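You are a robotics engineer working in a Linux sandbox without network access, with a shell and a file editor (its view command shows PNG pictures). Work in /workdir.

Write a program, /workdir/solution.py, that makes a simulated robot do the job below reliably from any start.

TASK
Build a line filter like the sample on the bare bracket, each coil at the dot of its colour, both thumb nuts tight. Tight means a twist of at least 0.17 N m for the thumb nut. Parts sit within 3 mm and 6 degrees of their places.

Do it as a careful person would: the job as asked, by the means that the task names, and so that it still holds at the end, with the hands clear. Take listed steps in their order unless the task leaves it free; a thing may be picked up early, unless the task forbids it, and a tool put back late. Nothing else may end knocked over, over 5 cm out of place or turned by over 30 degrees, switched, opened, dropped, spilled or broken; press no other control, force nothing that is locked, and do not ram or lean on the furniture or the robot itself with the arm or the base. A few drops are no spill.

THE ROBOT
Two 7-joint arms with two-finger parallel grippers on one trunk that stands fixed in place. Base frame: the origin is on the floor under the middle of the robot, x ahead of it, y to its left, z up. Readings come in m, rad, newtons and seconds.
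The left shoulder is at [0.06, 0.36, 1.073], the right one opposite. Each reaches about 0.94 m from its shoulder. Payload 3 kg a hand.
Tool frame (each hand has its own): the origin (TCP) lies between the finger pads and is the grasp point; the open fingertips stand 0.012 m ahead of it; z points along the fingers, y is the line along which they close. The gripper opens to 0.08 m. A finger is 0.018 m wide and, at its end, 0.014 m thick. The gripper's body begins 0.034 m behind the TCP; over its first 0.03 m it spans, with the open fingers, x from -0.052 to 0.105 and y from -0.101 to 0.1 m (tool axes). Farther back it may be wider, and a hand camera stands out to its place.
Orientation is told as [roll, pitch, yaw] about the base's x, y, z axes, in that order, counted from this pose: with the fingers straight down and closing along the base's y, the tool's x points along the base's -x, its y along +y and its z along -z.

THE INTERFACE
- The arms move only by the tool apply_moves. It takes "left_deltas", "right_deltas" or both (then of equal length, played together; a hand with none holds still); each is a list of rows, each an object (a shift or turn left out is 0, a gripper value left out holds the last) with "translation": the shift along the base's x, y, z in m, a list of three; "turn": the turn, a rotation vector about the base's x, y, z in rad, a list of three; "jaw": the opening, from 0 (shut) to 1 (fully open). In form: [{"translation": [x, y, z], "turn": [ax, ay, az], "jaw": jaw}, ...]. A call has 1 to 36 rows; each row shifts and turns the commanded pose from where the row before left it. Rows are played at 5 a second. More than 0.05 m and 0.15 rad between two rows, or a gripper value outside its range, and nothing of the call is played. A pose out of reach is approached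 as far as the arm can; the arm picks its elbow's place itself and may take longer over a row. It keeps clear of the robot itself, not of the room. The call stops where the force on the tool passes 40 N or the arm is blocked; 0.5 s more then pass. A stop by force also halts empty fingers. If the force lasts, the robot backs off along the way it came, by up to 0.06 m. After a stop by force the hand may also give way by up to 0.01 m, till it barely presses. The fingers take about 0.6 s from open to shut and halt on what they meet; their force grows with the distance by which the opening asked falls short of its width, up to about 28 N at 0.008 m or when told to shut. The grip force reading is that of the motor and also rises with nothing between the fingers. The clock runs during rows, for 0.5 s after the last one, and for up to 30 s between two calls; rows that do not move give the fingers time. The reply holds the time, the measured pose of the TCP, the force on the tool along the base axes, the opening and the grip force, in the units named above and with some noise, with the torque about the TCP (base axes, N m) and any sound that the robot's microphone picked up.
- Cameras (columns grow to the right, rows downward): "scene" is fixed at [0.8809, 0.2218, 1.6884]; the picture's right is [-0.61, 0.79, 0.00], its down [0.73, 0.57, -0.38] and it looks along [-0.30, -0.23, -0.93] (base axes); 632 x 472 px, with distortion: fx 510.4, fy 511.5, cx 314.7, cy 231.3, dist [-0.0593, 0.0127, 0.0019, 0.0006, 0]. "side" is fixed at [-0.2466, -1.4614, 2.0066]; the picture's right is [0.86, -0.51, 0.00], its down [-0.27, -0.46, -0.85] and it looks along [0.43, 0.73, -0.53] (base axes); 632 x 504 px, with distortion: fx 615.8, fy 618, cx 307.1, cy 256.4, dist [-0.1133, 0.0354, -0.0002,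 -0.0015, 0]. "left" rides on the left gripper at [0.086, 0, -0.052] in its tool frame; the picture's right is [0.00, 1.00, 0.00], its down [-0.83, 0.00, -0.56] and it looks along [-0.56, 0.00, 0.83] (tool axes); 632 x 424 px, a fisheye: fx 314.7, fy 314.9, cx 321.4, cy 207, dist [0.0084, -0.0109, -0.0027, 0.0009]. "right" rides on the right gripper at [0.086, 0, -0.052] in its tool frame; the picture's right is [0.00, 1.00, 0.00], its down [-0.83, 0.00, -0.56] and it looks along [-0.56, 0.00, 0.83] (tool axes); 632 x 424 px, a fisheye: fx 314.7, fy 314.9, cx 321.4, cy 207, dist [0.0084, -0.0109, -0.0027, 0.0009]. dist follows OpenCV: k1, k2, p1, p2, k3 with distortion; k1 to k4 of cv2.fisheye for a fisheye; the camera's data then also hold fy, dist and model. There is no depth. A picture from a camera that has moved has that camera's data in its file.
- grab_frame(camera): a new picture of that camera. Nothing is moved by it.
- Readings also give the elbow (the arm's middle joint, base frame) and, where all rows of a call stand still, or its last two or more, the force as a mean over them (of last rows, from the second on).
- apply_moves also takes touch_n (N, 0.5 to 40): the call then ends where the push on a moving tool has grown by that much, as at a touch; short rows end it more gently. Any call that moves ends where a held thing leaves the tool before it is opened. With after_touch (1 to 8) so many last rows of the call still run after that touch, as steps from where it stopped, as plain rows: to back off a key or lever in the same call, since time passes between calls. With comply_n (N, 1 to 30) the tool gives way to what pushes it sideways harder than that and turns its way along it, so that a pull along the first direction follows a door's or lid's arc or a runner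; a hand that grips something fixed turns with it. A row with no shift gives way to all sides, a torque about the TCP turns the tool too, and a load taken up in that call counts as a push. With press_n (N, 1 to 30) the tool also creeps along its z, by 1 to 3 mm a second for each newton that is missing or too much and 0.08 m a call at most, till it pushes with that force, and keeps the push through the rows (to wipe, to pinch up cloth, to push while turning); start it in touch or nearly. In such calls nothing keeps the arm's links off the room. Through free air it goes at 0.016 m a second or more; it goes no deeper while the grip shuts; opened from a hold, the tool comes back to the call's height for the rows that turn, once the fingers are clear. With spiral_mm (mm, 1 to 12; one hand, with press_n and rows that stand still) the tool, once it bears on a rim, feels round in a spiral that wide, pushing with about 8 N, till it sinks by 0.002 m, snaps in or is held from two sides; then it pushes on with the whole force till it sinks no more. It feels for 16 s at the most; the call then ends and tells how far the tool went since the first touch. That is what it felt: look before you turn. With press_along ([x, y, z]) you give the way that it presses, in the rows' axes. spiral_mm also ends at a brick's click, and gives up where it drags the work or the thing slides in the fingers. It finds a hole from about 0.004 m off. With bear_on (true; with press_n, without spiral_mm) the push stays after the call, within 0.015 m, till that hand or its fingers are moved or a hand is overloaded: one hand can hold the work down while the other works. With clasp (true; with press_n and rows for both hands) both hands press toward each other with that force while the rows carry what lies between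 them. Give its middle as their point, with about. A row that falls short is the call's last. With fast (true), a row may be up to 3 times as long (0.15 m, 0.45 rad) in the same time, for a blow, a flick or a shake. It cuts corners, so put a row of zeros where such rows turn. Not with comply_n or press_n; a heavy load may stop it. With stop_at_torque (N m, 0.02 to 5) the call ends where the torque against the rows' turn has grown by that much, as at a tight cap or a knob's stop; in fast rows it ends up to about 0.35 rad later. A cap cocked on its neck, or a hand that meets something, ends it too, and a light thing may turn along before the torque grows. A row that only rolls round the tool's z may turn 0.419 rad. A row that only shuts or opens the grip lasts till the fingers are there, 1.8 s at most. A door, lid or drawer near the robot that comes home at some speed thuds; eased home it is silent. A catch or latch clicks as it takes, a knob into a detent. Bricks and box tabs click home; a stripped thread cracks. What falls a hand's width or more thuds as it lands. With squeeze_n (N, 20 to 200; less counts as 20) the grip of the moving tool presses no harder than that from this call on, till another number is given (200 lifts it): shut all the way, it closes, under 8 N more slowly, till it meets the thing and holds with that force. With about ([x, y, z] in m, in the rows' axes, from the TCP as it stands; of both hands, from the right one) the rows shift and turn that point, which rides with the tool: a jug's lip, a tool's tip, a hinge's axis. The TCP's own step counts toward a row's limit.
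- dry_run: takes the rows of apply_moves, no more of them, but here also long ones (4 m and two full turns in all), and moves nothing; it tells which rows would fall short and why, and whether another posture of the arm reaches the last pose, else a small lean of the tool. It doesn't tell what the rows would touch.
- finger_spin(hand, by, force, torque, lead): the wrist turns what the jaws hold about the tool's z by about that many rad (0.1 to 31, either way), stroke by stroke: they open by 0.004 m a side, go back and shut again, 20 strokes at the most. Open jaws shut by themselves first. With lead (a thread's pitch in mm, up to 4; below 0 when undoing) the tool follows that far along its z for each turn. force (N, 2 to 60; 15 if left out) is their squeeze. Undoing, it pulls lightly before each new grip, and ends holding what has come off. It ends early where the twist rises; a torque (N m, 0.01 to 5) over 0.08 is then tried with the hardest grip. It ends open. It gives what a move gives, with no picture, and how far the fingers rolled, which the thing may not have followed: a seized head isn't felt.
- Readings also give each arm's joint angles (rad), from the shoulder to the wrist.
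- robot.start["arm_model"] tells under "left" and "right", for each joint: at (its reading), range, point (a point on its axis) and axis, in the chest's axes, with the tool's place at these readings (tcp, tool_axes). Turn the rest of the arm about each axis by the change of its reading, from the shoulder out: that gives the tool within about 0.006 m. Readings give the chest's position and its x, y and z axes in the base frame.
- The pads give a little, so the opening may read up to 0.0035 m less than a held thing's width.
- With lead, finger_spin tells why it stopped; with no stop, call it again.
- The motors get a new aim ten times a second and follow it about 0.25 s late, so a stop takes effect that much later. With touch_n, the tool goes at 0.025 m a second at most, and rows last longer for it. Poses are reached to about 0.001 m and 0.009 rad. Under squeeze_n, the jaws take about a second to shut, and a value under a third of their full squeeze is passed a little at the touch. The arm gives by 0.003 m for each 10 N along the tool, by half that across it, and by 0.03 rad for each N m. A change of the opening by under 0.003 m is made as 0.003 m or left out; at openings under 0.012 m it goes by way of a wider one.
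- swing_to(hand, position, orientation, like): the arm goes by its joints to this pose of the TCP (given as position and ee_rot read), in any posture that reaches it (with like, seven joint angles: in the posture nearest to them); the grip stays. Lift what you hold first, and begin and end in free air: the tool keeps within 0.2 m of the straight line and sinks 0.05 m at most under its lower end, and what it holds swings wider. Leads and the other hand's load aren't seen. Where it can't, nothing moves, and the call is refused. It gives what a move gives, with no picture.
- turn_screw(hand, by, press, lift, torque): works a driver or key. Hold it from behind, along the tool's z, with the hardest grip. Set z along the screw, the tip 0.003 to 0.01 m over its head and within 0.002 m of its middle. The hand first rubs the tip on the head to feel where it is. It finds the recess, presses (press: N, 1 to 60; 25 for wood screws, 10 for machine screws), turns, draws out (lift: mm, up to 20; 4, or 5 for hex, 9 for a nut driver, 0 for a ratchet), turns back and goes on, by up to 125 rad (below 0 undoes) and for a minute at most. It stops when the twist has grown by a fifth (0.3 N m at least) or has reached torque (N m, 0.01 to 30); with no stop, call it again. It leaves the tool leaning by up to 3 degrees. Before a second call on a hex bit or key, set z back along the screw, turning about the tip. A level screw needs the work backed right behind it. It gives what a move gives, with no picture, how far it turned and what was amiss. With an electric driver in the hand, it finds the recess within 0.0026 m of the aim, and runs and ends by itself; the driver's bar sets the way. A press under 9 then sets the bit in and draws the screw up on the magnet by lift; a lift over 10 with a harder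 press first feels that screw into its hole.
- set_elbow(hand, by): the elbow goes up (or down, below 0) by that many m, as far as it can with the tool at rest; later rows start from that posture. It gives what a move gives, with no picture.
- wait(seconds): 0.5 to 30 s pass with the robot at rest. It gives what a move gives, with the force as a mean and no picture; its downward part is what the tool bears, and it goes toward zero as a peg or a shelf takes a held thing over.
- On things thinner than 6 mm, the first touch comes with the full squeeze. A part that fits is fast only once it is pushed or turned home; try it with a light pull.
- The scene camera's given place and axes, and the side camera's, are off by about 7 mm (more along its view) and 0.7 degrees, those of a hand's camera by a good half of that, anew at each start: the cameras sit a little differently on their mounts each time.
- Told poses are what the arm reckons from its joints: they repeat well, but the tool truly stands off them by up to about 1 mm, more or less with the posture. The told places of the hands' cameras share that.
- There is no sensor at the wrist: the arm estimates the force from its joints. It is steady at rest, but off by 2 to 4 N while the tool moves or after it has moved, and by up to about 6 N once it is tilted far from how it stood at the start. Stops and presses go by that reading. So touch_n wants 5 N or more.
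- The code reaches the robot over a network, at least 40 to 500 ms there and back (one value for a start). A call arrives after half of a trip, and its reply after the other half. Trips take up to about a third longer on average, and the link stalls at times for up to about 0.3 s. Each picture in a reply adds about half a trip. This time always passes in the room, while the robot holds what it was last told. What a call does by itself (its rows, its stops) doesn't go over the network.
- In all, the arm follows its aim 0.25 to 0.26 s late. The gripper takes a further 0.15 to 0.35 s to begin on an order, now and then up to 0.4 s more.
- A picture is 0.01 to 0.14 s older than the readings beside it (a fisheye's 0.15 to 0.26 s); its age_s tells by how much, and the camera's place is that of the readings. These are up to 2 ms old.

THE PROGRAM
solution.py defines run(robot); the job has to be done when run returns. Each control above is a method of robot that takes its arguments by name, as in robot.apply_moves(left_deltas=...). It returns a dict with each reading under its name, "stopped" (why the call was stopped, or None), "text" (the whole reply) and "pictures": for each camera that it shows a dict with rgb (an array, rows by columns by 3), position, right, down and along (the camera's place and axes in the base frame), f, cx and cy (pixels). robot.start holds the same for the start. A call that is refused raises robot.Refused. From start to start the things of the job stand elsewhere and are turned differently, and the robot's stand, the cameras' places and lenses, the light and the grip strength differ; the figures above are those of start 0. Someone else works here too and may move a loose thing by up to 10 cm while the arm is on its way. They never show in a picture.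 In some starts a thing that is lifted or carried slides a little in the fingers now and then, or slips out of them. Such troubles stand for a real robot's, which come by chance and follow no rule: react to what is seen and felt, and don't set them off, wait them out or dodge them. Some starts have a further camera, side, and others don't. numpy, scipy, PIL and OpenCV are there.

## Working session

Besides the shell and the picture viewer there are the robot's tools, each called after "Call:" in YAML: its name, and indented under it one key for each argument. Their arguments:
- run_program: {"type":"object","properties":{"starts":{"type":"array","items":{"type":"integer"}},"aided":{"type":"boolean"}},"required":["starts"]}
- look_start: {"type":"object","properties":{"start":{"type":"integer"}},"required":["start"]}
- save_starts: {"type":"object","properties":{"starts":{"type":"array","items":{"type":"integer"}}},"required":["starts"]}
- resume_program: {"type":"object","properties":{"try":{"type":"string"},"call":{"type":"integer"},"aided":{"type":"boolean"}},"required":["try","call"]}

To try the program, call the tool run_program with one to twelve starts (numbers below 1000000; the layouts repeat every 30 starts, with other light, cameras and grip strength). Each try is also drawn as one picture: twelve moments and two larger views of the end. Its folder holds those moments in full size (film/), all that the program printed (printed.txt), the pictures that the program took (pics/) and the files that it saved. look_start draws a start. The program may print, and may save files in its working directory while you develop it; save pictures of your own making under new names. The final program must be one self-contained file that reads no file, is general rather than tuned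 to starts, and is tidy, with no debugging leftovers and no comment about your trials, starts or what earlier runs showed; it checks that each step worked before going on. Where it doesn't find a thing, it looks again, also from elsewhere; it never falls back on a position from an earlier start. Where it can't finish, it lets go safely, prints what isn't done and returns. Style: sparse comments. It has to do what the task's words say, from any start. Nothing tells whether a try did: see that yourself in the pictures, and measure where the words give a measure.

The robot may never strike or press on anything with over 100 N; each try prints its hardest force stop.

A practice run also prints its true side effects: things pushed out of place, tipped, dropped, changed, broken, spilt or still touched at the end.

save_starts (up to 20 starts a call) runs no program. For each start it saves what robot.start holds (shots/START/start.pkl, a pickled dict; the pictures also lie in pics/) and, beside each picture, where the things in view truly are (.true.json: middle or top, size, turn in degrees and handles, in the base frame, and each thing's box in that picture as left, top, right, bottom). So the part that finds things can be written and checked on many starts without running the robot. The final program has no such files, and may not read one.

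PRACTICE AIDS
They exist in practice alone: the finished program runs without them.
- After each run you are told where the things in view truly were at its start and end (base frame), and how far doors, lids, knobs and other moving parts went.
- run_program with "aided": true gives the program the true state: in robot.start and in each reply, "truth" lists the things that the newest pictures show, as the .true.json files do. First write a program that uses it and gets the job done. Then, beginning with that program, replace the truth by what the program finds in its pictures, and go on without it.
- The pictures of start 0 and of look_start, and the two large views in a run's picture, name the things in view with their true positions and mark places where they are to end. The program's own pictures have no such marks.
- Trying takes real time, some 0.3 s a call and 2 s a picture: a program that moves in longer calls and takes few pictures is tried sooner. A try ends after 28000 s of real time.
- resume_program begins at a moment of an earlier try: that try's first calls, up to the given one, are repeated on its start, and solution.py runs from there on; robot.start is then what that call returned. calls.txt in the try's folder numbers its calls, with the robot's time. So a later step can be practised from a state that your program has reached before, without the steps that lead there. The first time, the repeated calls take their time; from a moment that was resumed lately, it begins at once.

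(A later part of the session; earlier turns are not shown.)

```bash
cd /workdir/dev; cat src/60_job.py
```

```text
# ---------------------------------------------------------------- the job

ORDER = ('core', 'red coil', 'green coil', 'yoke', 'strap', 'first nut', 'second nut')
SURVEY = [(0, 0.3, 0.32, 0.72), (0, -0.3, 0.36, 0.72), (-1.4, 0.55, 0.3, 0.7), (1.4, 0.55, 0.3, 0.7)]
SURVEY_LINES = [(0.29, -0.08), (0.17, 0.04), (0.41, -0.19)]
PECKS = [np.vstack([[0, 0], ring(radius, corners=count)]) * MM for radius, count in ((0, 1), (0.5, 4), (1, 8))]
PITCH = 0.8
NUT_GRIP = 14.5 * MM
TIGHT = 0.17


class Job:
    def __init__(self, robot):
        self.robot = robot
        self.hands = [Hand(robot, 'left'), Hand(robot, 'right')]
        self.things = make_things()
        self.bracket, self.core = self.things['bracket'], self.things['core']
        self.built = []
        self.red_side = 0
        self.bare = False
        self.doubts, self.bad_spots, self.bad_grips = [], [], []

    def others(self, *but):
        return [(t.shape, t.T) for t in self.things.values() if t.T is not None and t not in but]

    def room(self, *but):
        return Room([apply(T, shape.skin) for shape, T in self.others(*but)])

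    def seats(self, thing):
        """The thing's places in the bracket's frame."""
        if thing.round:
            taken = [apply(inv(self.bracket.T), t.T[:3, 3])[0] for t in self.built if t.round and t is not thing]
            spots = [(x, 89) for x in (-STUD_X, STUD_X) if all(x * other < 0 for other in taken)]
        else:
            spots = [{'core': (0, SEAT_Z), 'yoke': (0, 72), 'strap': (0, 80), 'red coil': (self.red_side * LEG_X, 30),
                      'green coil': (-self.red_side * LEG_X, 30)}[thing.name]]
        return [pose([x * MM, 0, z * MM]) for x, z in spots]

    def goals(self, thing):
        on_core = 'coil' in thing.name and self.core in self.built
        base = self.bracket.T
        if on_core:
            base = pose(self.core.T[:3, 3] - SEAT_Z * MM * Z, (yaw_of(base) + wrap(yaw_of(self.core.T) - yaw_of(base), np.pi)) * Z)
        return [base @ seat @ S for seat in self.seats(thing) for S in thing.twins]

    def in_place(self, thing, height=2.5 * MM):
        for goal in self.goals(thing):
            off = apply(thing.T, thing.middle) - apply(goal, thing.middle)
            if norm(off[:2]) < 2.5 * MM and abs(off[2]) < height and norm(rotvec(thing.T @ inv(goal))) < (5 + 4 * thing.round) * DEG:
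                return True
        return False

    # ------------------------------------------------------------ moving about

    def clear_height(self, hand, T, gap, room):
        """The lowest height at which the hand and its load pass safely at T."""
        points = hand.hull(T, gap)
        if hand.load:
            points = np.vstack([points, hand.load.cloud(T @ hand.held)])
        loose = [t.cloud()[:, 2].max() for t in self.things.values() if t.grips and t.T is not None and t not in self.built]
        floor = min(max([BENCH + 0.03, *loose]), BENCH + 0.062)
        return T[2, 3] + 0.012 - min(room.headroom(points)[2], points[:, 2].min() - floor)

    def travel(self, hand, T, jaw=None):
        """Takes the hand to T, low over the bench but over everything on it."""
        for other in self.hands:
            if other is not hand and T is not hand.rest:
                self.park(other)
        stride = 0.025 if hand.load else 0.04
        room, way = self.room(), [hand.aim, *hand.between(hand.aim, T, stride)]
        gap = max(hand.gap, jaw or 0)
        need = maximum_filter1d([self.clear_height(hand, P, gap, room) for P in way], 3)
        need = np.maximum(need, [P[2, 3] for P in way])
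        need = np.minimum(np.maximum.accumulate(need), np.maximum.accumulate(need[::-1])[::-1])
        way = [shifted(P, (z - P[2, 3]) * Z) for P, z in zip(way, need)]
        hand.go(*way, way[-1], stride=1.1 * stride, jaw=jaw)
        if not hand.is_at(T):
            hand.ease(T)

    def park(self, hand):
        if not hand.is_at(hand.rest, 0.02, 0.2):
            self.travel(hand, hand.rest)

    # ------------------------------------------------------------ looking

    def survey(self, hand, y):
        views = []
        for heading, pitch, distance, x in SURVEY:
            hand.move(camera_on([x, y, BENCH], distance, heading, pitch), jaw=OPEN)
            views.append(hand.look())
        hand.go(hand.rest)
        if not hand.calibrated:
            portrait = copy.copy(views[0])
            portrait.rgb, portrait.fields = np.median([view.rgb for view in views], 0).astype(np.uint8), {}
            hand.mount, hand.bench, hand.calibrated = calibrate(views, portrait, (0.7, y))
        return views

    def take_stock(self):
        """Looks over the bench, again from elsewhere while anything is missing or unsure."""
        groups = []
        for lines in SURVEY_LINES:
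            groups += [self.survey(hand, y) for hand, y in zip(self.hands, lines)]
            overview = Overview(groups)
            self.bare |= overview.bare()
            if self.locate(overview) and all(hand.calibrated for hand in self.hands):
                break
        if self.bracket.T is None or not self.red_side:
            raise Trouble('the bracket with its two dots is not to be seen')

    def locate(self, overview):
        """Brings the poses of the loose things up to date; tells whether all are sure."""
        def judge(thing, T):
            merit, T = overview.confirm(thing, T, self.others(thing, *self.built[:0]))
            return merit - 0.12 * sum(norm(T[:3, 3] - spot) < 0.01 for name, spot in self.doubts if name == thing.name), T

        loose = [t for t in self.things.values() if t not in self.built]
        before = self.bracket.T
        found = {t: (0, None) if t.T is None else judge(t, t.T) for t in loose}
        for thing in loose:
            thing.T = found[thing][1] if found[thing][0] > 0.45 else None
        for upright in (True, False):
            for thing in [t for t in loose if t.T is None]:
                room = self.room(*self.built) if thing is self.bracket else self.room()
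                fits = [judge(thing, T) for T in self.guesses(thing, overview, room, upright)]
                found[thing] = max([found[thing], *fits], key=lambda fit: fit[0])
                if found[thing][0] > (0.5 if upright else 0.38):
                    thing.T = found[thing][1]
        for thing in (self.things['sample'], self.bracket):
            if thing.T is not None and not (thing is self.bracket and self.built):
                ways = [(overview.dot_contrast(T, self.others(thing)), T) for T in (thing.T, thing.T @ pose(turn=np.pi * Z))]
                contrast, thing.T = max(ways, key=lambda way: abs(way[0]))
                if thing is self.bracket:
                    self.red_side = np.sign(contrast) * (abs(contrast) > 0.2)
        if self.built and self.bracket.T is None:
            self.bracket.T = before
            return False
        if self.built:
            if abs(wrap(yaw_of(self.bracket.T) - yaw_of(before))) > np.pi / 2:
                self.bracket.T = self.bracket.T @ pose(turn=np.pi * Z)
            for thing in self.built:
                thing.T = self.bracket.T @ inv(before) @ thing.T
        return self.red_side != 0 and all(found[t][0] > 0.42 for t in loose)

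    def guesses(self, thing, overview, room, upright):
        """Poses worth checking for a thing: upright on the bench, or else on its side or on the bracket."""
        rests = thing.rests[:1] if upright else thing.rests[1:]
        poses = []
        for rest in rests:
            period = 0.01 if thing.spins(rest) else np.pi * (1 if rest[2, 2] > 0.9 else 2)
            near = [T for T in overview.candidates(thing.shape, rest, period, 30)
                    if (room.gaps(thing.cloud(T))[:, 0] < -3 * MM).mean() < 0.35]
            poses += near[:5 if thing.grips else 2]
        if thing.grips and not upright and self.bracket.T is not None:
            poses += [shifted(self.bracket.T @ seat, lift * Z) for seat in self.seats(thing)
                      for lift in ((0, 2.5 * MM, 5 * MM) if thing.round else (0,))]
        return poses

    def refit(self, view, thing, hand, span, turn, least=0.4, rise=0):
        """Corrects the pose of a thing that stands level; tells whether the picture bears it out."""
        others = self.others(thing) + ([(hand.load.shape, view.tool @ hand.held)] if hand.load else [])
        drop = hand.bench - thing.cloud()[:, 2].min()
        T = shifted(thing.T, drop * Z) if abs(drop) < 4 * MM else thing.T
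        T = search([view], thing.shape, T, thing.frame(T), [span, span, rise, 0, 0, turn * (not thing.spins(T))], others)
        T = refine([view], thing.shape, T, thing.frame(T), [2 * MM, 2 * MM, 0.35 * MM + rise / 2, 1e-4, 1e-4, 0.03], others)
        score, count = edge_score([view], thing.shape, T, others)
        if score < least or count < 25:
            return False
        change = T @ inv(thing.T)
        for moved in [thing, *self.built] if thing is self.bracket else [thing]:
            moved.T = change @ moved.T
        return True

    def refit_load(self, view, hand):
        """Measures how the load sits in the fingers, where it may have slid or turned."""
        shape, T, others = hand.load.shape, view.tool @ hand.held, self.others()
        guesses = [T, search([view], shape, T, view.tool, [0, 0, MM, 0, 0.2, 0], others),
                   search([view], shape, shifted(T, -5 * MM * Z), view.tool, [MM, 0, 6 * MM, 0, 0, 0], others),
                   search([view], shape, shifted(T, -4 * MM * Z), view.tool, [4 * MM, 0, 7 * MM, 0, 0.25, 0], others)]
        fits = [refine([view], shape, guess, view.tool, [MM, 0.5 * MM, MM, 0.01, 0.02, 0.01], others) for guess in guesses]
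        scores = [edge_score([view], shape, fit, others)[0] - doubt for fit, doubt in zip(fits, (0, 0.03, 0.04, 0.08))]
        if max(scores) < 0.4:
            raise Trouble(f'it is not clear how the {hand.load.name} sits in the fingers')
        hand.held = inv(view.tool) @ fits[np.argmax(scores)]

    def look_at_bracket(self, hand, T):
        """Measures the bracket, and the load, from beside the tool pose T."""
        room = self.room()
        poses = [shifted(T, (T[:3, :3] @ offset) * [1, 1, 0]) for offset in
                 np.array([(-30, 40, 0), (-30, -40, 0), (0, 45, 0), (0, -45, 0), (-30, 0, 0), (0, 0, 0)]) * MM]
        height = self.clear_height(hand, T, hand.gap, room)
        poses = [shifted(P, (max(height, self.clear_height(hand, P, hand.gap, room)) - P[2, 3]) * Z) for P in poses]
        for P in [P for P in poses if hand.reaches(P)][:2]:
            self.travel(hand, P)
            view = hand.look()
            if hand.load:
                self.refit_load(view, hand)
            if self.refit(view, self.bracket, hand, 5 * MM, 0.05):
                return view
        raise Trouble('the bracket is not where it was')

    def look_at(self, thing, hand, tool, jaw):
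        """Measures a loose thing from over the tool pose."""
        self.travel(hand, shifted(tool, 0.05 * Z), jaw)
        view = hand.look()
        if not (self.refit(view, thing, hand, 5 * MM, 0.08, 0.5) or self.refit(view, thing, hand, 12 * MM, 0.25)):
            self.doubts.append((thing.name, thing.T[:3, 3]))
            raise Trouble(f'the {thing.name} is not where it was')

    # ------------------------------------------------------------ picking and setting down

    def pick(self, thing, grip):
        hand = grip.hand
        self.look_at(thing, hand, thing.T @ grip.take, grip.opening)
        take = thing.T @ grip.take
        self.bad_grips.append((hand, take))
        hand.ease(shifted(take, 0.05 * Z))
        hand.ease(shifted(take, 0.018 * Z))
        hand.ease(take, 4 * MM)
        hand.set_jaw(0)
        if not -3.6 * MM < hand.gap - grip.width < 1.5 * MM:
            raise Trouble(f'the fingers got no good hold on the {thing.name}')
        self.bad_grips.pop()
        hand.load, hand.held = thing, inv(grip.tool)
        hand.held[:3, 3] += (inv(hand.T) @ thing.T @ grip.tool)[:3, 3] * [1, 0, 1]
        thing.T = None
        hand.go(shifted(take, 0.015 * Z), stride=5 * MM)

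    def let_go(self, hand, T):
        """Opens the fingers on a load that rests at T."""
        hand.load.T, hand.load = T, None
        hand.set_jaw(hand.gap + (7 if hand.gap > 25 * MM else 9) * MM)

    def free_spots(self, thing, T, room):
        """Spots of bare bench with space for the thing, the nearest to T first."""
        grid = level_grid(Overview.CORNER, Overview.SIZE, Overview.STEP, BENCH)
        space = distance_transform_edt(self.bare) * Overview.STEP
        radius = norm(thing.shape.skin - thing.middle, axis=1).max()
        spots = grid[::14, ::14][space[::14, ::14] > 0.6 * radius + 0.015]
        spots = [spot for spot in spots[room.gaps(spots)[:, 2] > -MM] if spot[0] < 0.86
                 and all(norm(spot[:2] - bad[:2]) > 0.05 for bad in self.bad_spots)]
        return sorted(spots, key=lambda spot: norm(spot[:2] - T[:2, 3]))

    def set_down(self, hand, goal):
        tool = goal @ inv(hand.held)
        self.bad_spots.append(apply(goal, hand.load.middle))
        self.travel(hand, shifted(tool, 0.025 * Z))
        hand.move(shifted(tool, -2 * MM * Z), stride=2.5 * MM, touch_n=7)
        if hand.T[2, 3] > tool[2, 3] + 8 * MM:
            raise Trouble(f'something lies where the {hand.load.name} was to be set down')
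        self.bad_spots.pop()
        self.let_go(hand, goal)
        hand.go(shifted(hand.aim, 0.03 * Z), stride=0.01)

    def put_aside(self, hand):
        """Sets the load down on the nearest free spot, the way up that it hangs."""
        thing, room = hand.load, self.room()
        now = hand.T @ hand.held
        up = np.eye(3)[abs(now[2, :3]).argmax()] * np.sign(now[2, abs(now[2, :3]).argmax()])
        level = pose(turn=Rotation.align_vectors([Z], [now[:3, :3] @ up])[0].as_matrix()) @ now
        for spot, yaw in itertools.product(self.free_spots(thing, now, room), (0, 0.8, -0.8, 1.6, -1.6)):
            goal = thing.laid(pose(turn=yaw * Z) @ level, spot)
            if stands_free(thing, goal, room) and room.cost(hand, shifted(goal @ inv(hand.held), 2 * MM * Z), hand.gap + 0.01) < 2:
                return self.set_down(hand, goal)
        raise Trouble(f'there is no free spot for the {thing.name}')

    def drag(self, thing, drag):
        hand, start = drag.hand, inv(thing.T) @ drag.start
        self.look_at(thing, hand, drag.start, drag.gap)
        hand.ease(shifted(thing.T @ start, 0.05 * Z))
        hand.ease(shifted(thing.T @ start, 4 * MM * Z))
        hand.move(shifted(hand.aim, -7 * MM * Z), stride=MM, touch_n=6)
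        hand.move(shifted(hand.aim, -1.5 * MM * Z))
        hand.move(shifted(hand.aim, drag.way), stride=4 * MM)
        thing.T = shifted(thing.T, drag.way)
        hand.go(shifted(hand.aim, 0.02 * Z), stride=0.01)

    # ------------------------------------------------------------ mounting

    def feel_in(self, hand, seat, entry, pecks):
        """Taps about the expected spot until the load sinks past its entry; tells whether it did."""
        depth = min(2.5 * MM, entry - 2 * MM)
        span = hand.load.shape.skin[:, 0].max() * 0.8
        points = apply(hand.held, [-span * X, span * X])
        hand.go(shifted(seat, (hand.aim[2, 3] - seat[2, 3]) * Z), stride=0.015)
        hand.move(shifted(seat, (entry + 2.5 * MM) * Z), stride=5 * MM, touch_n=8)
        if hand.T[2, 3] > seat[2, 3] + entry + 4 * MM:
            return False
        for offset in pecks:
            above = shifted(seat, [*offset, entry + 2.5 * MM])
            hand.move(above)
            hand.settle(above, points, 0.25 * MM)
            hand.move(shifted(hand.aim, -(depth + 4 * MM) * Z), stride=1.5 * MM, touch_n=6)
            if hand.T[2, 3] < seat[2, 3] + entry - depth + 0.5 * MM:
                return True
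        return False

    def lower(self, hand, z):
        """Lowers the load until it rests; tells whether that is at height z."""
        for _ in range(3):
            hand.move(shifted(hand.aim, (z - hand.aim[2, 3] - MM) * Z), stride=2 * MM, touch_n=10)
            if hand.T[2, 3] < z + 2 * MM:
                return True
            hand.go(shifted(hand.T, 2 * MM * Z))
        return False

    def mount(self, hand, goal):
        """Puts the load in its place."""
        thing = hand.load
        entry = {'core': 4.6, 'coil': 42, 'yoke': 0, 'strap': 13.4, 'nut': 10.4}[thing.name.split()[-1]] * MM
        for pecks in PECKS:
            view = self.look_at_bracket(hand, goal @ inv(hand.held))
            if 'coil' in thing.name:
                self.refit(view, self.core, hand, 2 * MM, 0.03, 0.35)
            goal = min(self.goals(thing), key=lambda T: norm(rotvec(T @ inv(goal))) + 20 * norm((T - goal)[:3, 3]))
            seat = goal @ inv(hand.held)
            if self.room().headroom(hand.hull(seat, hand.gap + 7 * MM))[0] < -3 * MM or hand.spare(seat)[0] < 0:
                raise Trouble(f'the {thing.name} sits too askew in the fingers')
            if self.feel_in(hand, seat, entry, pecks) and self.lower(hand, seat[2, 3] + 5.5 * MM * thing.round):
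                break
        else:
            raise Trouble(f'the {thing.name} does not go into its place')
        self.let_go(hand, shifted(goal, 5.2 * MM * thing.round * Z))
        if thing.round:
            return self.screw_down(thing, hand)
        hand.go(shifted(hand.aim, 0.03 * Z), stride=0.01)
        self.built.append(thing)
        try:
            view = self.look_at_bracket(hand, hand.aim)
        finally:
            self.built.pop()
        if not (self.refit(view, thing, hand, 3 * MM, 0.05, 0.25) and self.in_place(thing)):
            raise Trouble(f'the {thing.name} is not seen in its place')
        self.built.append(thing)

    def centre_on(self, nut, hand):
        """Sets the open jaws round a nut on its stud; returns how far that has yet to go down."""
        if not self.refit(hand.look(), nut, hand, 2.5 * MM, 0, rise=3 * MM):
            raise Trouble(f'the {nut.name} is not seen on its stud')
        T = pose(nut.T[:3, 3] + NUT_GRIP * Z, tool_axes(heading_and_lean(hand.aim)[0]))
        hand.move(T)
        hand.settle(T, [0 * Z], 0.4 * MM)
        return nut.T[2, 3] - self.goals(nut)[0][2, 3]

    def twist(self, hand):
        """Turns the nut on with the hardest grip; returns the twist that it took."""
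        def turn(steps):
            readings = []
            for _ in range(steps):
                hand.move(pose(hand.aim[:3, 3], Rotation.from_rotvec(-0.06 * Z).as_matrix() @ hand.aim[:3, :3]))
                readings.append(hand.twist)
            return readings

        idle = turn(4)
        hand.set_jaw(0)
        loaded = turn(10)
        hand.set_jaw(34 * MM)
        idle += turn(4)
        return np.convolve(loaded, np.ones(5) / 5, 'valid').max() - np.mean(idle)

    def screw_down(self, nut, hand):
        self.centre_on(nut, hand)
        for _ in range(5):
            reply = hand.read(self.robot.finger_spin(hand=hand.side, by=31, lead=PITCH, torque=0.25))
            nut.T = shifted(nut.T, -reply['fingers rolled'] / (2 * np.pi) * PITCH * MM * Z)
            if self.centre_on(nut, hand) < 1.5 * MM and reply['stopped']:
                break
        else:
            raise Trouble(f'the {nut.name} does not run down')
        twists = []
        while len(twists) < 4 and max(twists, default=0) < 1.35 * TIGHT:
            hand.go(pose(hand.aim[:3, 3], tool_axes(hand.wrist_middle(hand.aim) + 0.6)))
            self.centre_on(nut, hand)
            twists.append(self.twist(hand))
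        hand.go(shifted(hand.aim, 0.03 * Z), stride=0.01)
        if max(twists) < 1.1 * TIGHT:
            raise Trouble(f'the {nut.name} is not tight')
        self.built.append(nut)

    def return_to(self, nut):
        """Takes up the work on a nut that sits on its stud."""
        room = self.room(nut)
        grips = usable(grips_on(nut, nut.T, self.hands, [0]), nut.T, room)
        if not grips:
            raise Trouble(f'no hand reaches the {nut.name}')
        hand, take = grips[0].hand, nut.T @ grips[0].take
        self.look_at(nut, hand, take, grips[0].opening)
        hand.ease(nut.T @ grips[0].take)
        self.screw_down(nut, hand)

    # ------------------------------------------------------------ deciding

    def grips_for(self, thing, room, leans=LEANS):
        """The grips for a thing as it lies, with those like one that failed put back."""
        def failures(grip):
            take = thing.T @ grip.take
            return sum(hand is grip.hand and norm((T - take)[:3, 3]) < 0.015 and norm(rotvec(T @ inv(take))) < 0.3
                       for hand, T in self.bad_grips)

        grips = [grip._replace(cost=grip.cost + 2 * failures(grip)) for grip in best_grips(thing, self.hands, room, leans)]
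        return sorted(grips, key=lambda grip: grip.cost)

    def layover(self, thing, grips, room):
        """The best way to set a thing down handier: upright, or else a quarter turn nearer to that."""
        spots = self.free_spots(thing, thing.T, room)
        upright = shifted(thing.rests[0], [0.7, 0, BENCH])
        best = best_layover(thing, grips, thing.rests[0], onward_grips(thing, upright, self.goals(thing), self.hands, room), spots, room)
        if not best.grip and thing.T[2, 2] < 0.9:
            for rest in [rest for rest in thing.rests if abs(rest[2, 2]) < 0.1]:
                onward = grips_on(thing, shifted(rest, [0.7, 0, BENCH]), self.hands, [-0.7, 0.7])
                best = min(best, best_layover(thing, grips, rest, onward, spots[:25], room), key=lambda way: way.cost)
        return best

    def fetch_ahead(self, thing):
        """Moves a part that the growing filter would put out of reach; tells whether it did."""
        earlier = [self.things[name] for name in ORDER[:ORDER.index(thing.name)] if self.things[name] not in self.built]
        later = Room([apply(T, shape.skin) for shape, T in self.others(thing, *earlier)]
                     + [t.cloud(self.goals(t)[0]) for t in earlier if not t.round])
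        then = np.inf
        for leans in ([0], LEANS):
            then = min([then, *[grip.cost for grip in self.grips_for(thing, later, leans)]])
            if then < 5:
                return False
        grips = self.grips_for(thing, self.room(thing))
        if not grips or grips[0].cost > then - 1.5:
            return False
        both = Room([apply(T, shape.skin) for shape, T in self.others(thing)]
                    + [t.cloud(self.goals(t)[0]) for t in earlier if not t.round])
        way = self.layover(thing, grips, both)
        if way.grip:
            self.pick(thing, way.grip)
            self.set_down(way.grip.hand, way.goal)
        return way.grip is not None

    def advance(self, thing):
        """Mounts the thing, or brings it to where and how it can be mounted from."""
        if thing.T is None:
            raise Trouble(f'the {thing.name} is not to be found')
        if thing.round and self.in_place(thing, 7 * MM):
            return self.return_to(thing)
        if self.in_place(thing):
            return self.built.append(thing)
        room, goals = self.room(thing), self.goals(thing)
        for leans in ([0], LEANS):
            grips = self.grips_for(thing, room, leans)
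            direct = best_transfer(grips, goals, room, steepest=0.02 if thing.round else 0.3)
            if direct.cost < 2.5:
                break
        layover = self.layover(thing, grips, room) if direct.cost > 5 else Transfer()
        if layover.cost + 2 < direct.cost:
            self.pick(thing, layover.grip)
            self.set_down(layover.grip.hand, layover.goal)
        elif direct.grip:
            self.pick(thing, direct.grip)
            self.mount(direct.grip.hand, direct.goal)
        else:
            drag = best_drag(thing, self.hands, room)
            if not drag.hand:
                raise Trouble(f'no hand can get at the {thing.name}')
            self.drag(thing, drag)

    def stand_back(self):
        """Sets down what the hands hold and parks them."""
        for hand in self.hands:
            hand.read(self.robot.wait(seconds=0.5))
            if hand.load and hand.gap > 6 * MM:
                self.put_aside(hand)
            elif not hand.is_at(hand.rest, 0.02, 0.2):
                hand.load = None
                hand.set_jaw(hand.gap + 8 * MM)
        for hand in self.hands:
            self.park(hand)

    def build(self):
        stale, troubles, moves = True, 0, 0
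        while len(self.built) < len(ORDER) and troubles < 12 and moves < 40:
            try:
                if stale:
                    if troubles:
                        self.stand_back()
                    self.take_stock()
                    stale, moves = False, moves + 1
                waiting = [self.things[name] for name in ORDER if self.things[name] not in self.built]
                if not any(self.fetch_ahead(t) for t in waiting[1:] if t.T is not None):
                    self.advance(waiting[0])
                moves += 1
            except (Trouble, self.robot.Refused) as trouble:
                print(f'{trouble}; looking again')
                stale, troubles = True, troubles + 1


def run(robot):
    job = Job(robot)
    job.build()
    try:
        job.stand_back()
    except (Trouble, robot.Refused) as trouble:
        print(f'The hands could not be parked: {trouble}')
    missing = [name for name in ORDER if job.things[name] not in job.built]
    print('Not mounted: ' + ', '.join(missing) if missing else 'The filter is built and both nuts are tight.')
```

```bash
cd /workdir; cat runs/017_start3/trace.txt | cut -c1-230; cat runs/017_start3/printed.txt; ls runs/017_start3 | head -40
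```

```text
[26 46s] LOCATE True 29s cpu [(True, np.float64(0.7595)), (True, np.float64(0.7603))] -1.0 sample:[807, -102, 760] bracket:[666, 238, 760] red coil:[665, 71, 760] green coil:[760, 241, 760] first nut:[709, 2, 760] second nut:[654,
[26 46s] PICK core left cost 0.7 at [-22.   0.  52.] w 0.022 lean 0 tilt 0 open 34 from [0.829 0.315 0.76 ]
[29 81s]   #8 refit core True [ 0.1 -0.2 -0. ][ 0.   0.  -0.1] [  0.59 208.  ] 
[34 89s]   gap 0.022
[37 93s]   #9 load [-0.4 -0.1 -0.1] [ 0.1 -0.3  0.2] [  0.78 145.  ]
[37 93s]   #9 refit bracket True [-0.  -0.  -0.4][-0. -0.  0.] [  0.83 250.  ] 
[39 98s]     feel_in free [1.  0.4 6.2]
[45 104s]     feel_in free [ 0.2 -0.   1.1]
[46 105s]     lower free [0.  0.  0.3]
[51 111s]   #10 refit bracket True [-0.  -0.   0.2][ 0.  -0.  -0.1] [  0.81 231.  ] 
[51 111s]   #10 refit core True [-0.1 -0.2  0.3][-0.  -0.   0.2] [  0.5 303. ] inB [ 0.1  0.2 16.3][  -0.     0.  -179.8]
[51 111s] PICK red coil left cost 0.0 at [ 0.  0. 40.] w 0.04 lean 0 tilt 0 open 52 from [0.665 0.071 0.76 ]
[54 116s]   #11 refit red coil True [-0.1  0.5 -0.6][-0.   0.  -0.2] [  0.78 141.  ] 
[59 124s]   gap 0.0399
[62 128s]   #12 load [ 0.4 -0.  -0.3] [-0.   0.2 -0.1] [  0.76 117.  ]
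[62 128s]   #12 refit bracket True [-0.1  0.  -0.2][ 0. -0. -0.] [  0.75 359.  ] 
[62 128s]   #12 refit core True [ 0.1  0.1 -0.1][-0. -0.  0.] [  0.59 278.  ] inB [ 0.1  0.1 16.2][  -0.     0.  -179.8]
[64 133s]     feel_in free [ 0.1  0.3 44.4]
[68 137s]     feel_in free [ 0.2 -0.1 37.8]
[69 142s]     lower stop [0.  0.  0.2]
[74 147s]   #13 refit bracket True [0.1 0.1 0.2][ 0.  -0.   0.1] [  0.74 280.  ] 
[74 147s]   #13 refit red coil True [ 0.7 -0.4  0.1][ 0.   0.  -0.1] [  0.81 109.  ] inB [-24.6   0.5  30.3][   0.   -0. -180.]
[74 147s] PICK green coil left cost 0.5 at [-0.  0. 40.] w 0.04 lean 0 tilt 0 open 52 from [0.76  0.241 0.76 ]
[77 154s]   #14 refit green coil True [-0.1  0.1  0.1][ 0.  -0.  -0.3] [  0.87 139.  ] 
[82 162s]   gap 0.0395
[85 167s]   #15 load [ 0.5 -0.  -0.4] [-0.1  0.4 -0. ] [  0.84 115.  ]
[85 167s]   #15 refit bracket True [-0.3 -0.3 -0. ][ 0.  -0.   0.1] [  0.79 203.  ] 
[85 167s]   #15 refit core True [-0.3 -0.9 -0.1][-0.  0. -1.] [  0.55 186.  ] inB [ 0.3  1.  16.1][  0.   -0.  179.1]
[87 172s]     feel_in free [ 1.1 -0.3 44.5]
[93 178s]     feel_in free [-0.1  0.3 37.8]
[94 183s]     lower free [0.  0.  0.4]
[99 188s]   #16 refit bracket True [ 0.  -0.2 -0.2][-0. -0.  0.] [  0.77 124.  ] 
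[99 188s]   #16 refit green coil True [ 0.6  0.1 -0. ][-0.   0.   1.2] [ 0.72 92.  ] inB [25.   0.6 30.1][-0.  -0.   0.3]
[99 188s] PICK yoke left cost 0.0 at [-0.  0. 14.] w 0.022 lean 0 tilt 0 open 34 from [ 0.649 -0.119  0.76 ]
[102 194s]   #17 refit yoke True [ 0.3  0.2 -0.7][-0.  -0.   0.3] [  0.7 110. ] 
[107 201s]   gap 0.0217
[111 208s]   #18 load [-0.2 -0.1 -0.2] [ 0.1  0.1 -0. ] [ 0.6 85. ]
[111 208s]   #18 refit bracket True [0.3 0.3 0. ][-0.  -0.  -0.2] [  0.78 179.  ] 
[113 212s]     feel_in free [ 1.4 -0.3  4.4]
[117 216s]   #19 load [-0.1  0.   0. ] [-0. -0.  0.] [ 0.61 85.  ]
[117 216s]   #19 refit bracket True [ 0.1 -0.2  0. ][-0. -0.  0.] [  0.76 185.  ] 
[119 220s]     feel_in free [ 1.1 -0.8  4.2]
[123 224s]   #20 load [-0.  0.  0.] [-0. -0.  0.] [ 0.61 85.  ]
[123 224s]   #20 refit bracket True [0.  0.3 0.1][ 0. -0. -0.] [  0.79 179.  ] 
[125 228s]     feel_in free [ 1.1 -0.6  4.6]
[125 228s] TROUBLE the yoke does not go into its place
[126 229s] SETDOWN yoke [760. 320. 760.][-0.  -0.  44.8] lean 0
[129 236s]     set_down free [ 0.8 -1.1 -0.1]
[159 293s] LOCATE True 1s cpu [(True, np.float64(0.7595)), (True, np.float64(0.7603))] -1.0 sample:[806, -102, 761] bracket:[666, 238, 760] first nut:[709, 2, 760] second nut:[654, -13, 760] strap:[780, 135, 759] yoke:[761, 319, 7
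[159 293s] PICK yoke left cost 0.0 at [ 0.  0. 14.] w 0.022 lean 0 tilt 0 open 34 from [0.761 0.319 0.76 ]
[162 302s]   #29 refit yoke True [-0.2 -0.8 -0.1][ 0.   0.  -0.4] [  0.59 109.  ] 
[167 310s]   gap 0.0217
[170 313s]   #30 load [-0.2 -0.1  0. ] [ 0.1 -0.3  0.2] [ 0.6 85. ]
[170 313s]   #30 refit bracket True [-0.  -0.1 -0.1][ 0. -0.  0.] [  0.79 183.  ] 
[172 317s]     feel_in free [ 0.1 -0.4  2.6]
[176 320s]     feel_in free [ 0.1 -0.2  0.8]
[177 321s]     lower free [ 0.  0. -0.]
[182 327s]   #31 refit bracket True [-0.1 -0.  -0.3][-0. -0.  0.] [  0.81 187.  ] 
[182 327s]   #31 refit yoke True [-0.5 -0.1  0. ][0.  0.  0.1] [  0.7 122. ] inB [ 0.5  0.1 72. ][   0.    -0.  -179.9]
[182 327s] PICK strap left cost 0.3 at [ 0. -0. 14.] w 0.029 lean 0 tilt 0 open 41 from [0.78  0.135 0.759]
[186 332s]   #32 refit strap True [ 0.4 -0.2  0. ][ 0.  -0.  -0.3] [  0.7 142. ] 
[191 340s]   gap 0.0285
[194 344s]   #33 load [0.3 0.1 0. ] [ 0.   0.2 -0.1] [ 0.69 92.  ]
[194 344s]   #33 refit bracket True [0.2 0.1 0. ][-0.   0.  -0.2] [  0.79 140.  ] 
[196 347s]     feel_in free [-0.7 -1.  15.7]
[204 355s]     feel_in free [0.2 0.4 9.4]
[205 357s]     lower free [0.  0.  0.1]
[210 362s]   #34 refit bracket True [-0.1 -0.   0.1][-0.  -0.   0.1] [  0.78 128.  ] 
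[210 362s]   #34 refit strap True [-0.6 -0.2  0. ][-0.  -0.  -0.3] [  0.78 109.  ] inB [ 0.6  0.2 80. ][  0.   -0.  179.7]
[210 362s] PICK first nut left cost 0.4 at [ 0.  0. 14.] w 0.024 lean 0 tilt 0 open 36 from [0.709 0.002 0.76 ]
[213 369s]   #35 refit first nut True [-0.6 -0.  -0.6][-0. -0.  0.] [ 0.82 79.  ] 
[218 376s]   gap 0.0232
[221 381s]   #36 load [ 0.7 -0.  -0.7] [ 0.   1.4 -0. ] [ 0.78 55.  ]
[221 381s]   #36 refit bracket True [0.3 0.  0. ][0. 0. 0.] [  0.76 281.  ] 
[223 384s]     feel_in free [-1.5 -0.9 12.5]
[229 391s]     feel_in stop [-0.3  0.3  8.6]
[232 395s]     feel_in stop [-0.2  0.2  9.7]
[235 398s]   #37 load [-0.1 -0.1  0.2] [ 0.   0.3 -0. ] [ 0.75 58.  ]
[235 398s]   #37 refit bracket True [-0.2 -0.3 -0. ][0.  0.  0.1] [  0.75 283.  ] 
[237 401s]     feel_in free [ 0.3 -0.6 12.4]
[241 406s]     feel_in free [-0.5  0.4  5.8]
[242 406s]     lower free [0.  0.  0.2]
[245 409s]   #38 refit first nut True [-0.5 -0.   0.7][ 0.  0. -0.] [ 0.77 79.  ] inB [-51.5  -0.5  94.9][-0.  0. 60.]
[247 474s]     finger_spin fingers rolled: 19.373 strokes: 7
[249 476s]   #39 refit first nut True [ 0.9 -0.3 -0.1][-0. -0. -0.] [ 0.8 78. ] inB [-50.7   0.2  92.3][-0. -0. 60.]
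[252 538s]     finger_spin fingers rolled: 15.708 strokes: 6
[254 539s]   #40 refit first nut True [-1.1 -0.3 -0. ][-0. -0. -0.] [ 0.79 78.  ] inB [-51.   -0.9  90.3][-0. -0. 60.]
[259 575s] STOP finger_spin the twist at the wrist rose to the torque asked for
[259 575s]     finger_spin fingers rolled: 3.211 strokes: 4
[261 576s]   #41 refit first nut True [-0.9  0.4 -0.2][ 0.  0. -0.] [ 0.84 78.  ] inB [-51.8  -1.5  89.7][-0.  0. 60.]
[267 582s]   #42 refit first nut True [ 0.2 -0.2 -0.1][-0.  0. -0.] [ 0.79 78.  ] inB [-51.5  -1.4  89.5][-0.  0. 60.]
[292 605s]   TWIST 0.174
[295 608s]   #43 refit first nut True [-0.6 -0.1  0.2][-0.  0. -0.] [ 0.8 78. ] inB [-51.8  -1.9  89.7][-0.  0. 60.]
[316 627s]   TWIST 0.16
[319 630s]   #44 refit first nut True [ 0.3 -0.1 -0. ][-0.  0. -0.] [ 0.8 78. ] inB [-51.5  -1.7  89.7][-0.  0. 60.]
[340 649s]   TWIST 0.115
[343 652s]   #45 refit first nut True [-0.2  0.1  0. ][-0.  0. -0.] [ 0.78 78.  ] inB [-51.8  -1.8  89.7][-0.  0. 60.]
[364 670s]   TWIST 0.117
[365 672s] TROUBLE the first nut is not tight
[395 727s] LOCATE True 1s cpu [(True, np.float64(0.7595)), (True, np.float64(0.7603))] -1.0 sample:[806, -102, 761] bracket:[664, 238, 760] first nut:[663, 289, 849] second nut:[654, -13, 760]
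[398 732s]   #54 refit first nut True [-0.2 -0.1  0.1][-0.  0.  0.] [ 0.81 78.  ] inB [-51.   -0.3  89.4][-0.  -0.  59.4]
[401 736s]   #55 refit first nut True [-0.1  0.1  0.2][-0.  0. -0.] [ 0.82 78.  ] inB [-51.2  -0.3  89.6][-0.  -0.  59.4]
[406 769s] STOP finger_spin the twist at the wrist rose to the torque asked for
[406 769s]     finger_spin fingers rolled: 4.835 strokes: 4
[408 770s]   #56 refit first nut True [-0.1  0.1  0.6][ 0.  0. -0.] [ 0.83 78.  ] inB [-51.4  -0.3  89.6][-0.  -0.  59.4]
[414 776s]   #57 refit first nut True [-0.2 -0.1 -0. ][-0.  0. -0.] [ 0.79 78.  ] inB [-51.4  -0.6  89.6][-0.  -0.  59.4]
[437 797s]   TWIST 0.166
[440 800s]   #58 refit first nut True [ 0.2 -0.  -0. ][-0.  0. -0.] [ 0.8 78. ] inB [-51.3  -0.4  89.6][-0.  -0.  59.4]
[461 819s]   TWIST 0.13
[464 822s]   #59 refit first nut True [-0.1  0.2  0.1][ 0.  0. -0.] [ 0.8 78. ] inB [-51.5  -0.4  89.6][-0.  -0.  59.4]
[485 841s]   TWIST 0.297
[486 843s] PICK second nut left cost 0.4 at [-0.  0. 14.] w 0.024 lean 0 tilt 0 open 36 from [ 0.654 -0.013  0.76 ]
[489 848s]   #60 refit second nut True [-0.5 -0.2 -0.5][ 0. -0.  0.] [ 0.82 78.  ] 
[494 855s] STOP apply_moves stopped in row 4 (left hand): the held thing left the tool; the commanded pose is now the measured one
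[494 855s] TROUBLE the second nut slipped out of the fingers
[524 910s] LOCATE True 2s cpu [(True, np.float64(0.7595)), (True, np.float64(0.7603))] -1.0 sample:[806, -102, 761] bracket:[664, 239, 760] second nut:[659, -25, 760]
[524 910s] PICK second nut left cost 0.4 at [-0.  0. 14.] w 0.024 lean 0 tilt 0 open 36 from [ 0.659 -0.025  0.76 ]
[527 918s]   #69 refit second nut True [-0.4  0.  -0.4][-0.  0.  0.] [ 0.78 78.  ] 
[532 926s] STOP apply_moves stopped in row 4 (left hand): the held thing left the tool; the commanded pose is now the measured one
[532 926s] TROUBLE the second nut slipped out of the fingers
[562 983s] LOCATE True 2s cpu [(True, np.float64(0.7595)), (True, np.float64(0.7603))] -1.0 sample:[806, -102, 761] bracket:[664, 239, 759] second nut:[659, -24, 760]
[562 983s] PICK second nut left cost 0.4 at [ 0. -0. 14.] w 0.024 lean 0 tilt 0 open 36 from [ 0.659 -0.024  0.76 ]
[565 992s]   #78 refit second nut True [-0.3 -0.1 -0.4][-0. -0.  0.] [ 0.81 78.  ] 
[570 999s]   gap 0.0228
[573 1005s]   #79 load [ 0.3 -0.  -0. ] [-0.   0.6  0. ] [ 0.82 52.  ]
[573 1005s]   #79 refit bracket True [-0.4 -0.5 -0. ][-0.  -0.   0.1] [  0.72 157.  ] 
[575 1008s]     feel_in free [-1.3 -0.5 13.1]
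[579 1013s]     feel_in free [ 0.2 -0.   7.1]
[580 1014s]     lower free [0. 0. 0.]
[583 1017s]   #80 refit second nut True [0.1 0.3 0.4][ 0.  0. -0.] [ 0.79 78.  ] inB [51.5  0.1 94.6][  0.   0. -60.]
[587 1082s]     finger_spin fingers rolled: 17.279 strokes: 7
[589 1083s]   #81 refit second nut True [1.1 0.1 0.1][ 0. -0. -0.] [ 0.81 78.  ] inB [52.2 -0.8 92.5][  0.  -0. -60.]
[591 1144s]     finger_spin fingers rolled: 15.708 strokes: 6
[593 1145s]   #82 refit second nut True [ 0.4 -0.1 -0.2][ 0.  0. -0.] [ 0.82 78.  ] inB [52.3 -1.1 90.3][  0.  -0. -60.]
[597 1183s] STOP finger_spin the twist at the wrist rose to the torque asked for
[597 1183s]     finger_spin fingers rolled: 5.253 strokes: 4
[599 1184s]   #83 refit second nut True [ 0.2 -0.7  0.2][ 0.  0. -0.] [ 0.81 78.  ] inB [51.7 -1.7 89.8][  0.   0. -60.]
[603 1190s]   #84 refit second nut True [ 0.6 -0.  -0. ][-0. -0. -0.] [ 0.87 78.  ] inB [52.  -2.2 89.7][  0.   0. -60.]
[625 1209s]   TWIST 0.371
the yoke does not go into its place; looking again
the first nut is not tight; looking again
the second nut slipped out of the fingers; looking again
the second nut slipped out of the fingers; looking again
The filter is built and both nuts are tight.
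calls.txt
film
film.png
job_159.pkl
job_182.pkl
job_210.pkl
job_26.pkl
job_395.pkl
job_486.pkl
job_51.pkl
job_524.pkl
job_562.pkl
job_74.pkl
job_99.pkl
log.pkl
pics
printed.txt
solution.py
trace.txt
```

```bash
cd /workdir; sed -n 265,295p runs/017_start3/calls.txt | cut -c1-260; ls runs; ls runs/017_start3/pics | head
```

```text
265 581.1 s apply_moves
266 582.2 s wait
267 582.4 s grab_frame
268 583.3 s apply_moves
269 584.4 s apply_moves
270 585.4 s apply_moves
271 586.4 s apply_moves
272 587.4 s apply_moves
273 588.2 s apply_moves
274 589.1 s apply_moves
275 589.9 s apply_moves
276 590.7 s apply_moves
277 592.0 s apply_moves
278 592.8 s apply_moves
279 593.6 s apply_moves
280 594.5 s apply_moves
281 595.4 s apply_moves
282 596.3 s apply_moves
283 597.1 s apply_moves
284 597.9 s apply_moves
285 598.8 s apply_moves
286 599.6 s apply_moves
287 600.4 s apply_moves
288 601.7 s apply_moves
289 602.5 s apply_moves
290 603.3 s apply_moves
291 604.1 s apply_moves
292 605.0 s apply_moves
293 607.2 s apply_moves
294 608.3 s wait
295 608.5 s grab_frame
003_start0
004_start0
005_start0
005_start10
005_start13
005_start2
005_start22
005_start7
006_start4
007_start2
007_start3
008_start18
008_start2
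008_start9
009_start15
009_start2
009_start4
010_start1
010_start15
010_start29
011_start0
011_start14
011_start18
012_start0
013_start18
014_start18
015_start18
016_start18
017_start10
017_start13
017_start22
017_start3
000_left.json
000_left.png
000_right.json
000_right.png
000_scene.json
000_scene.png
000_side.json
000_side.png
003_left.json
003_left.png
```

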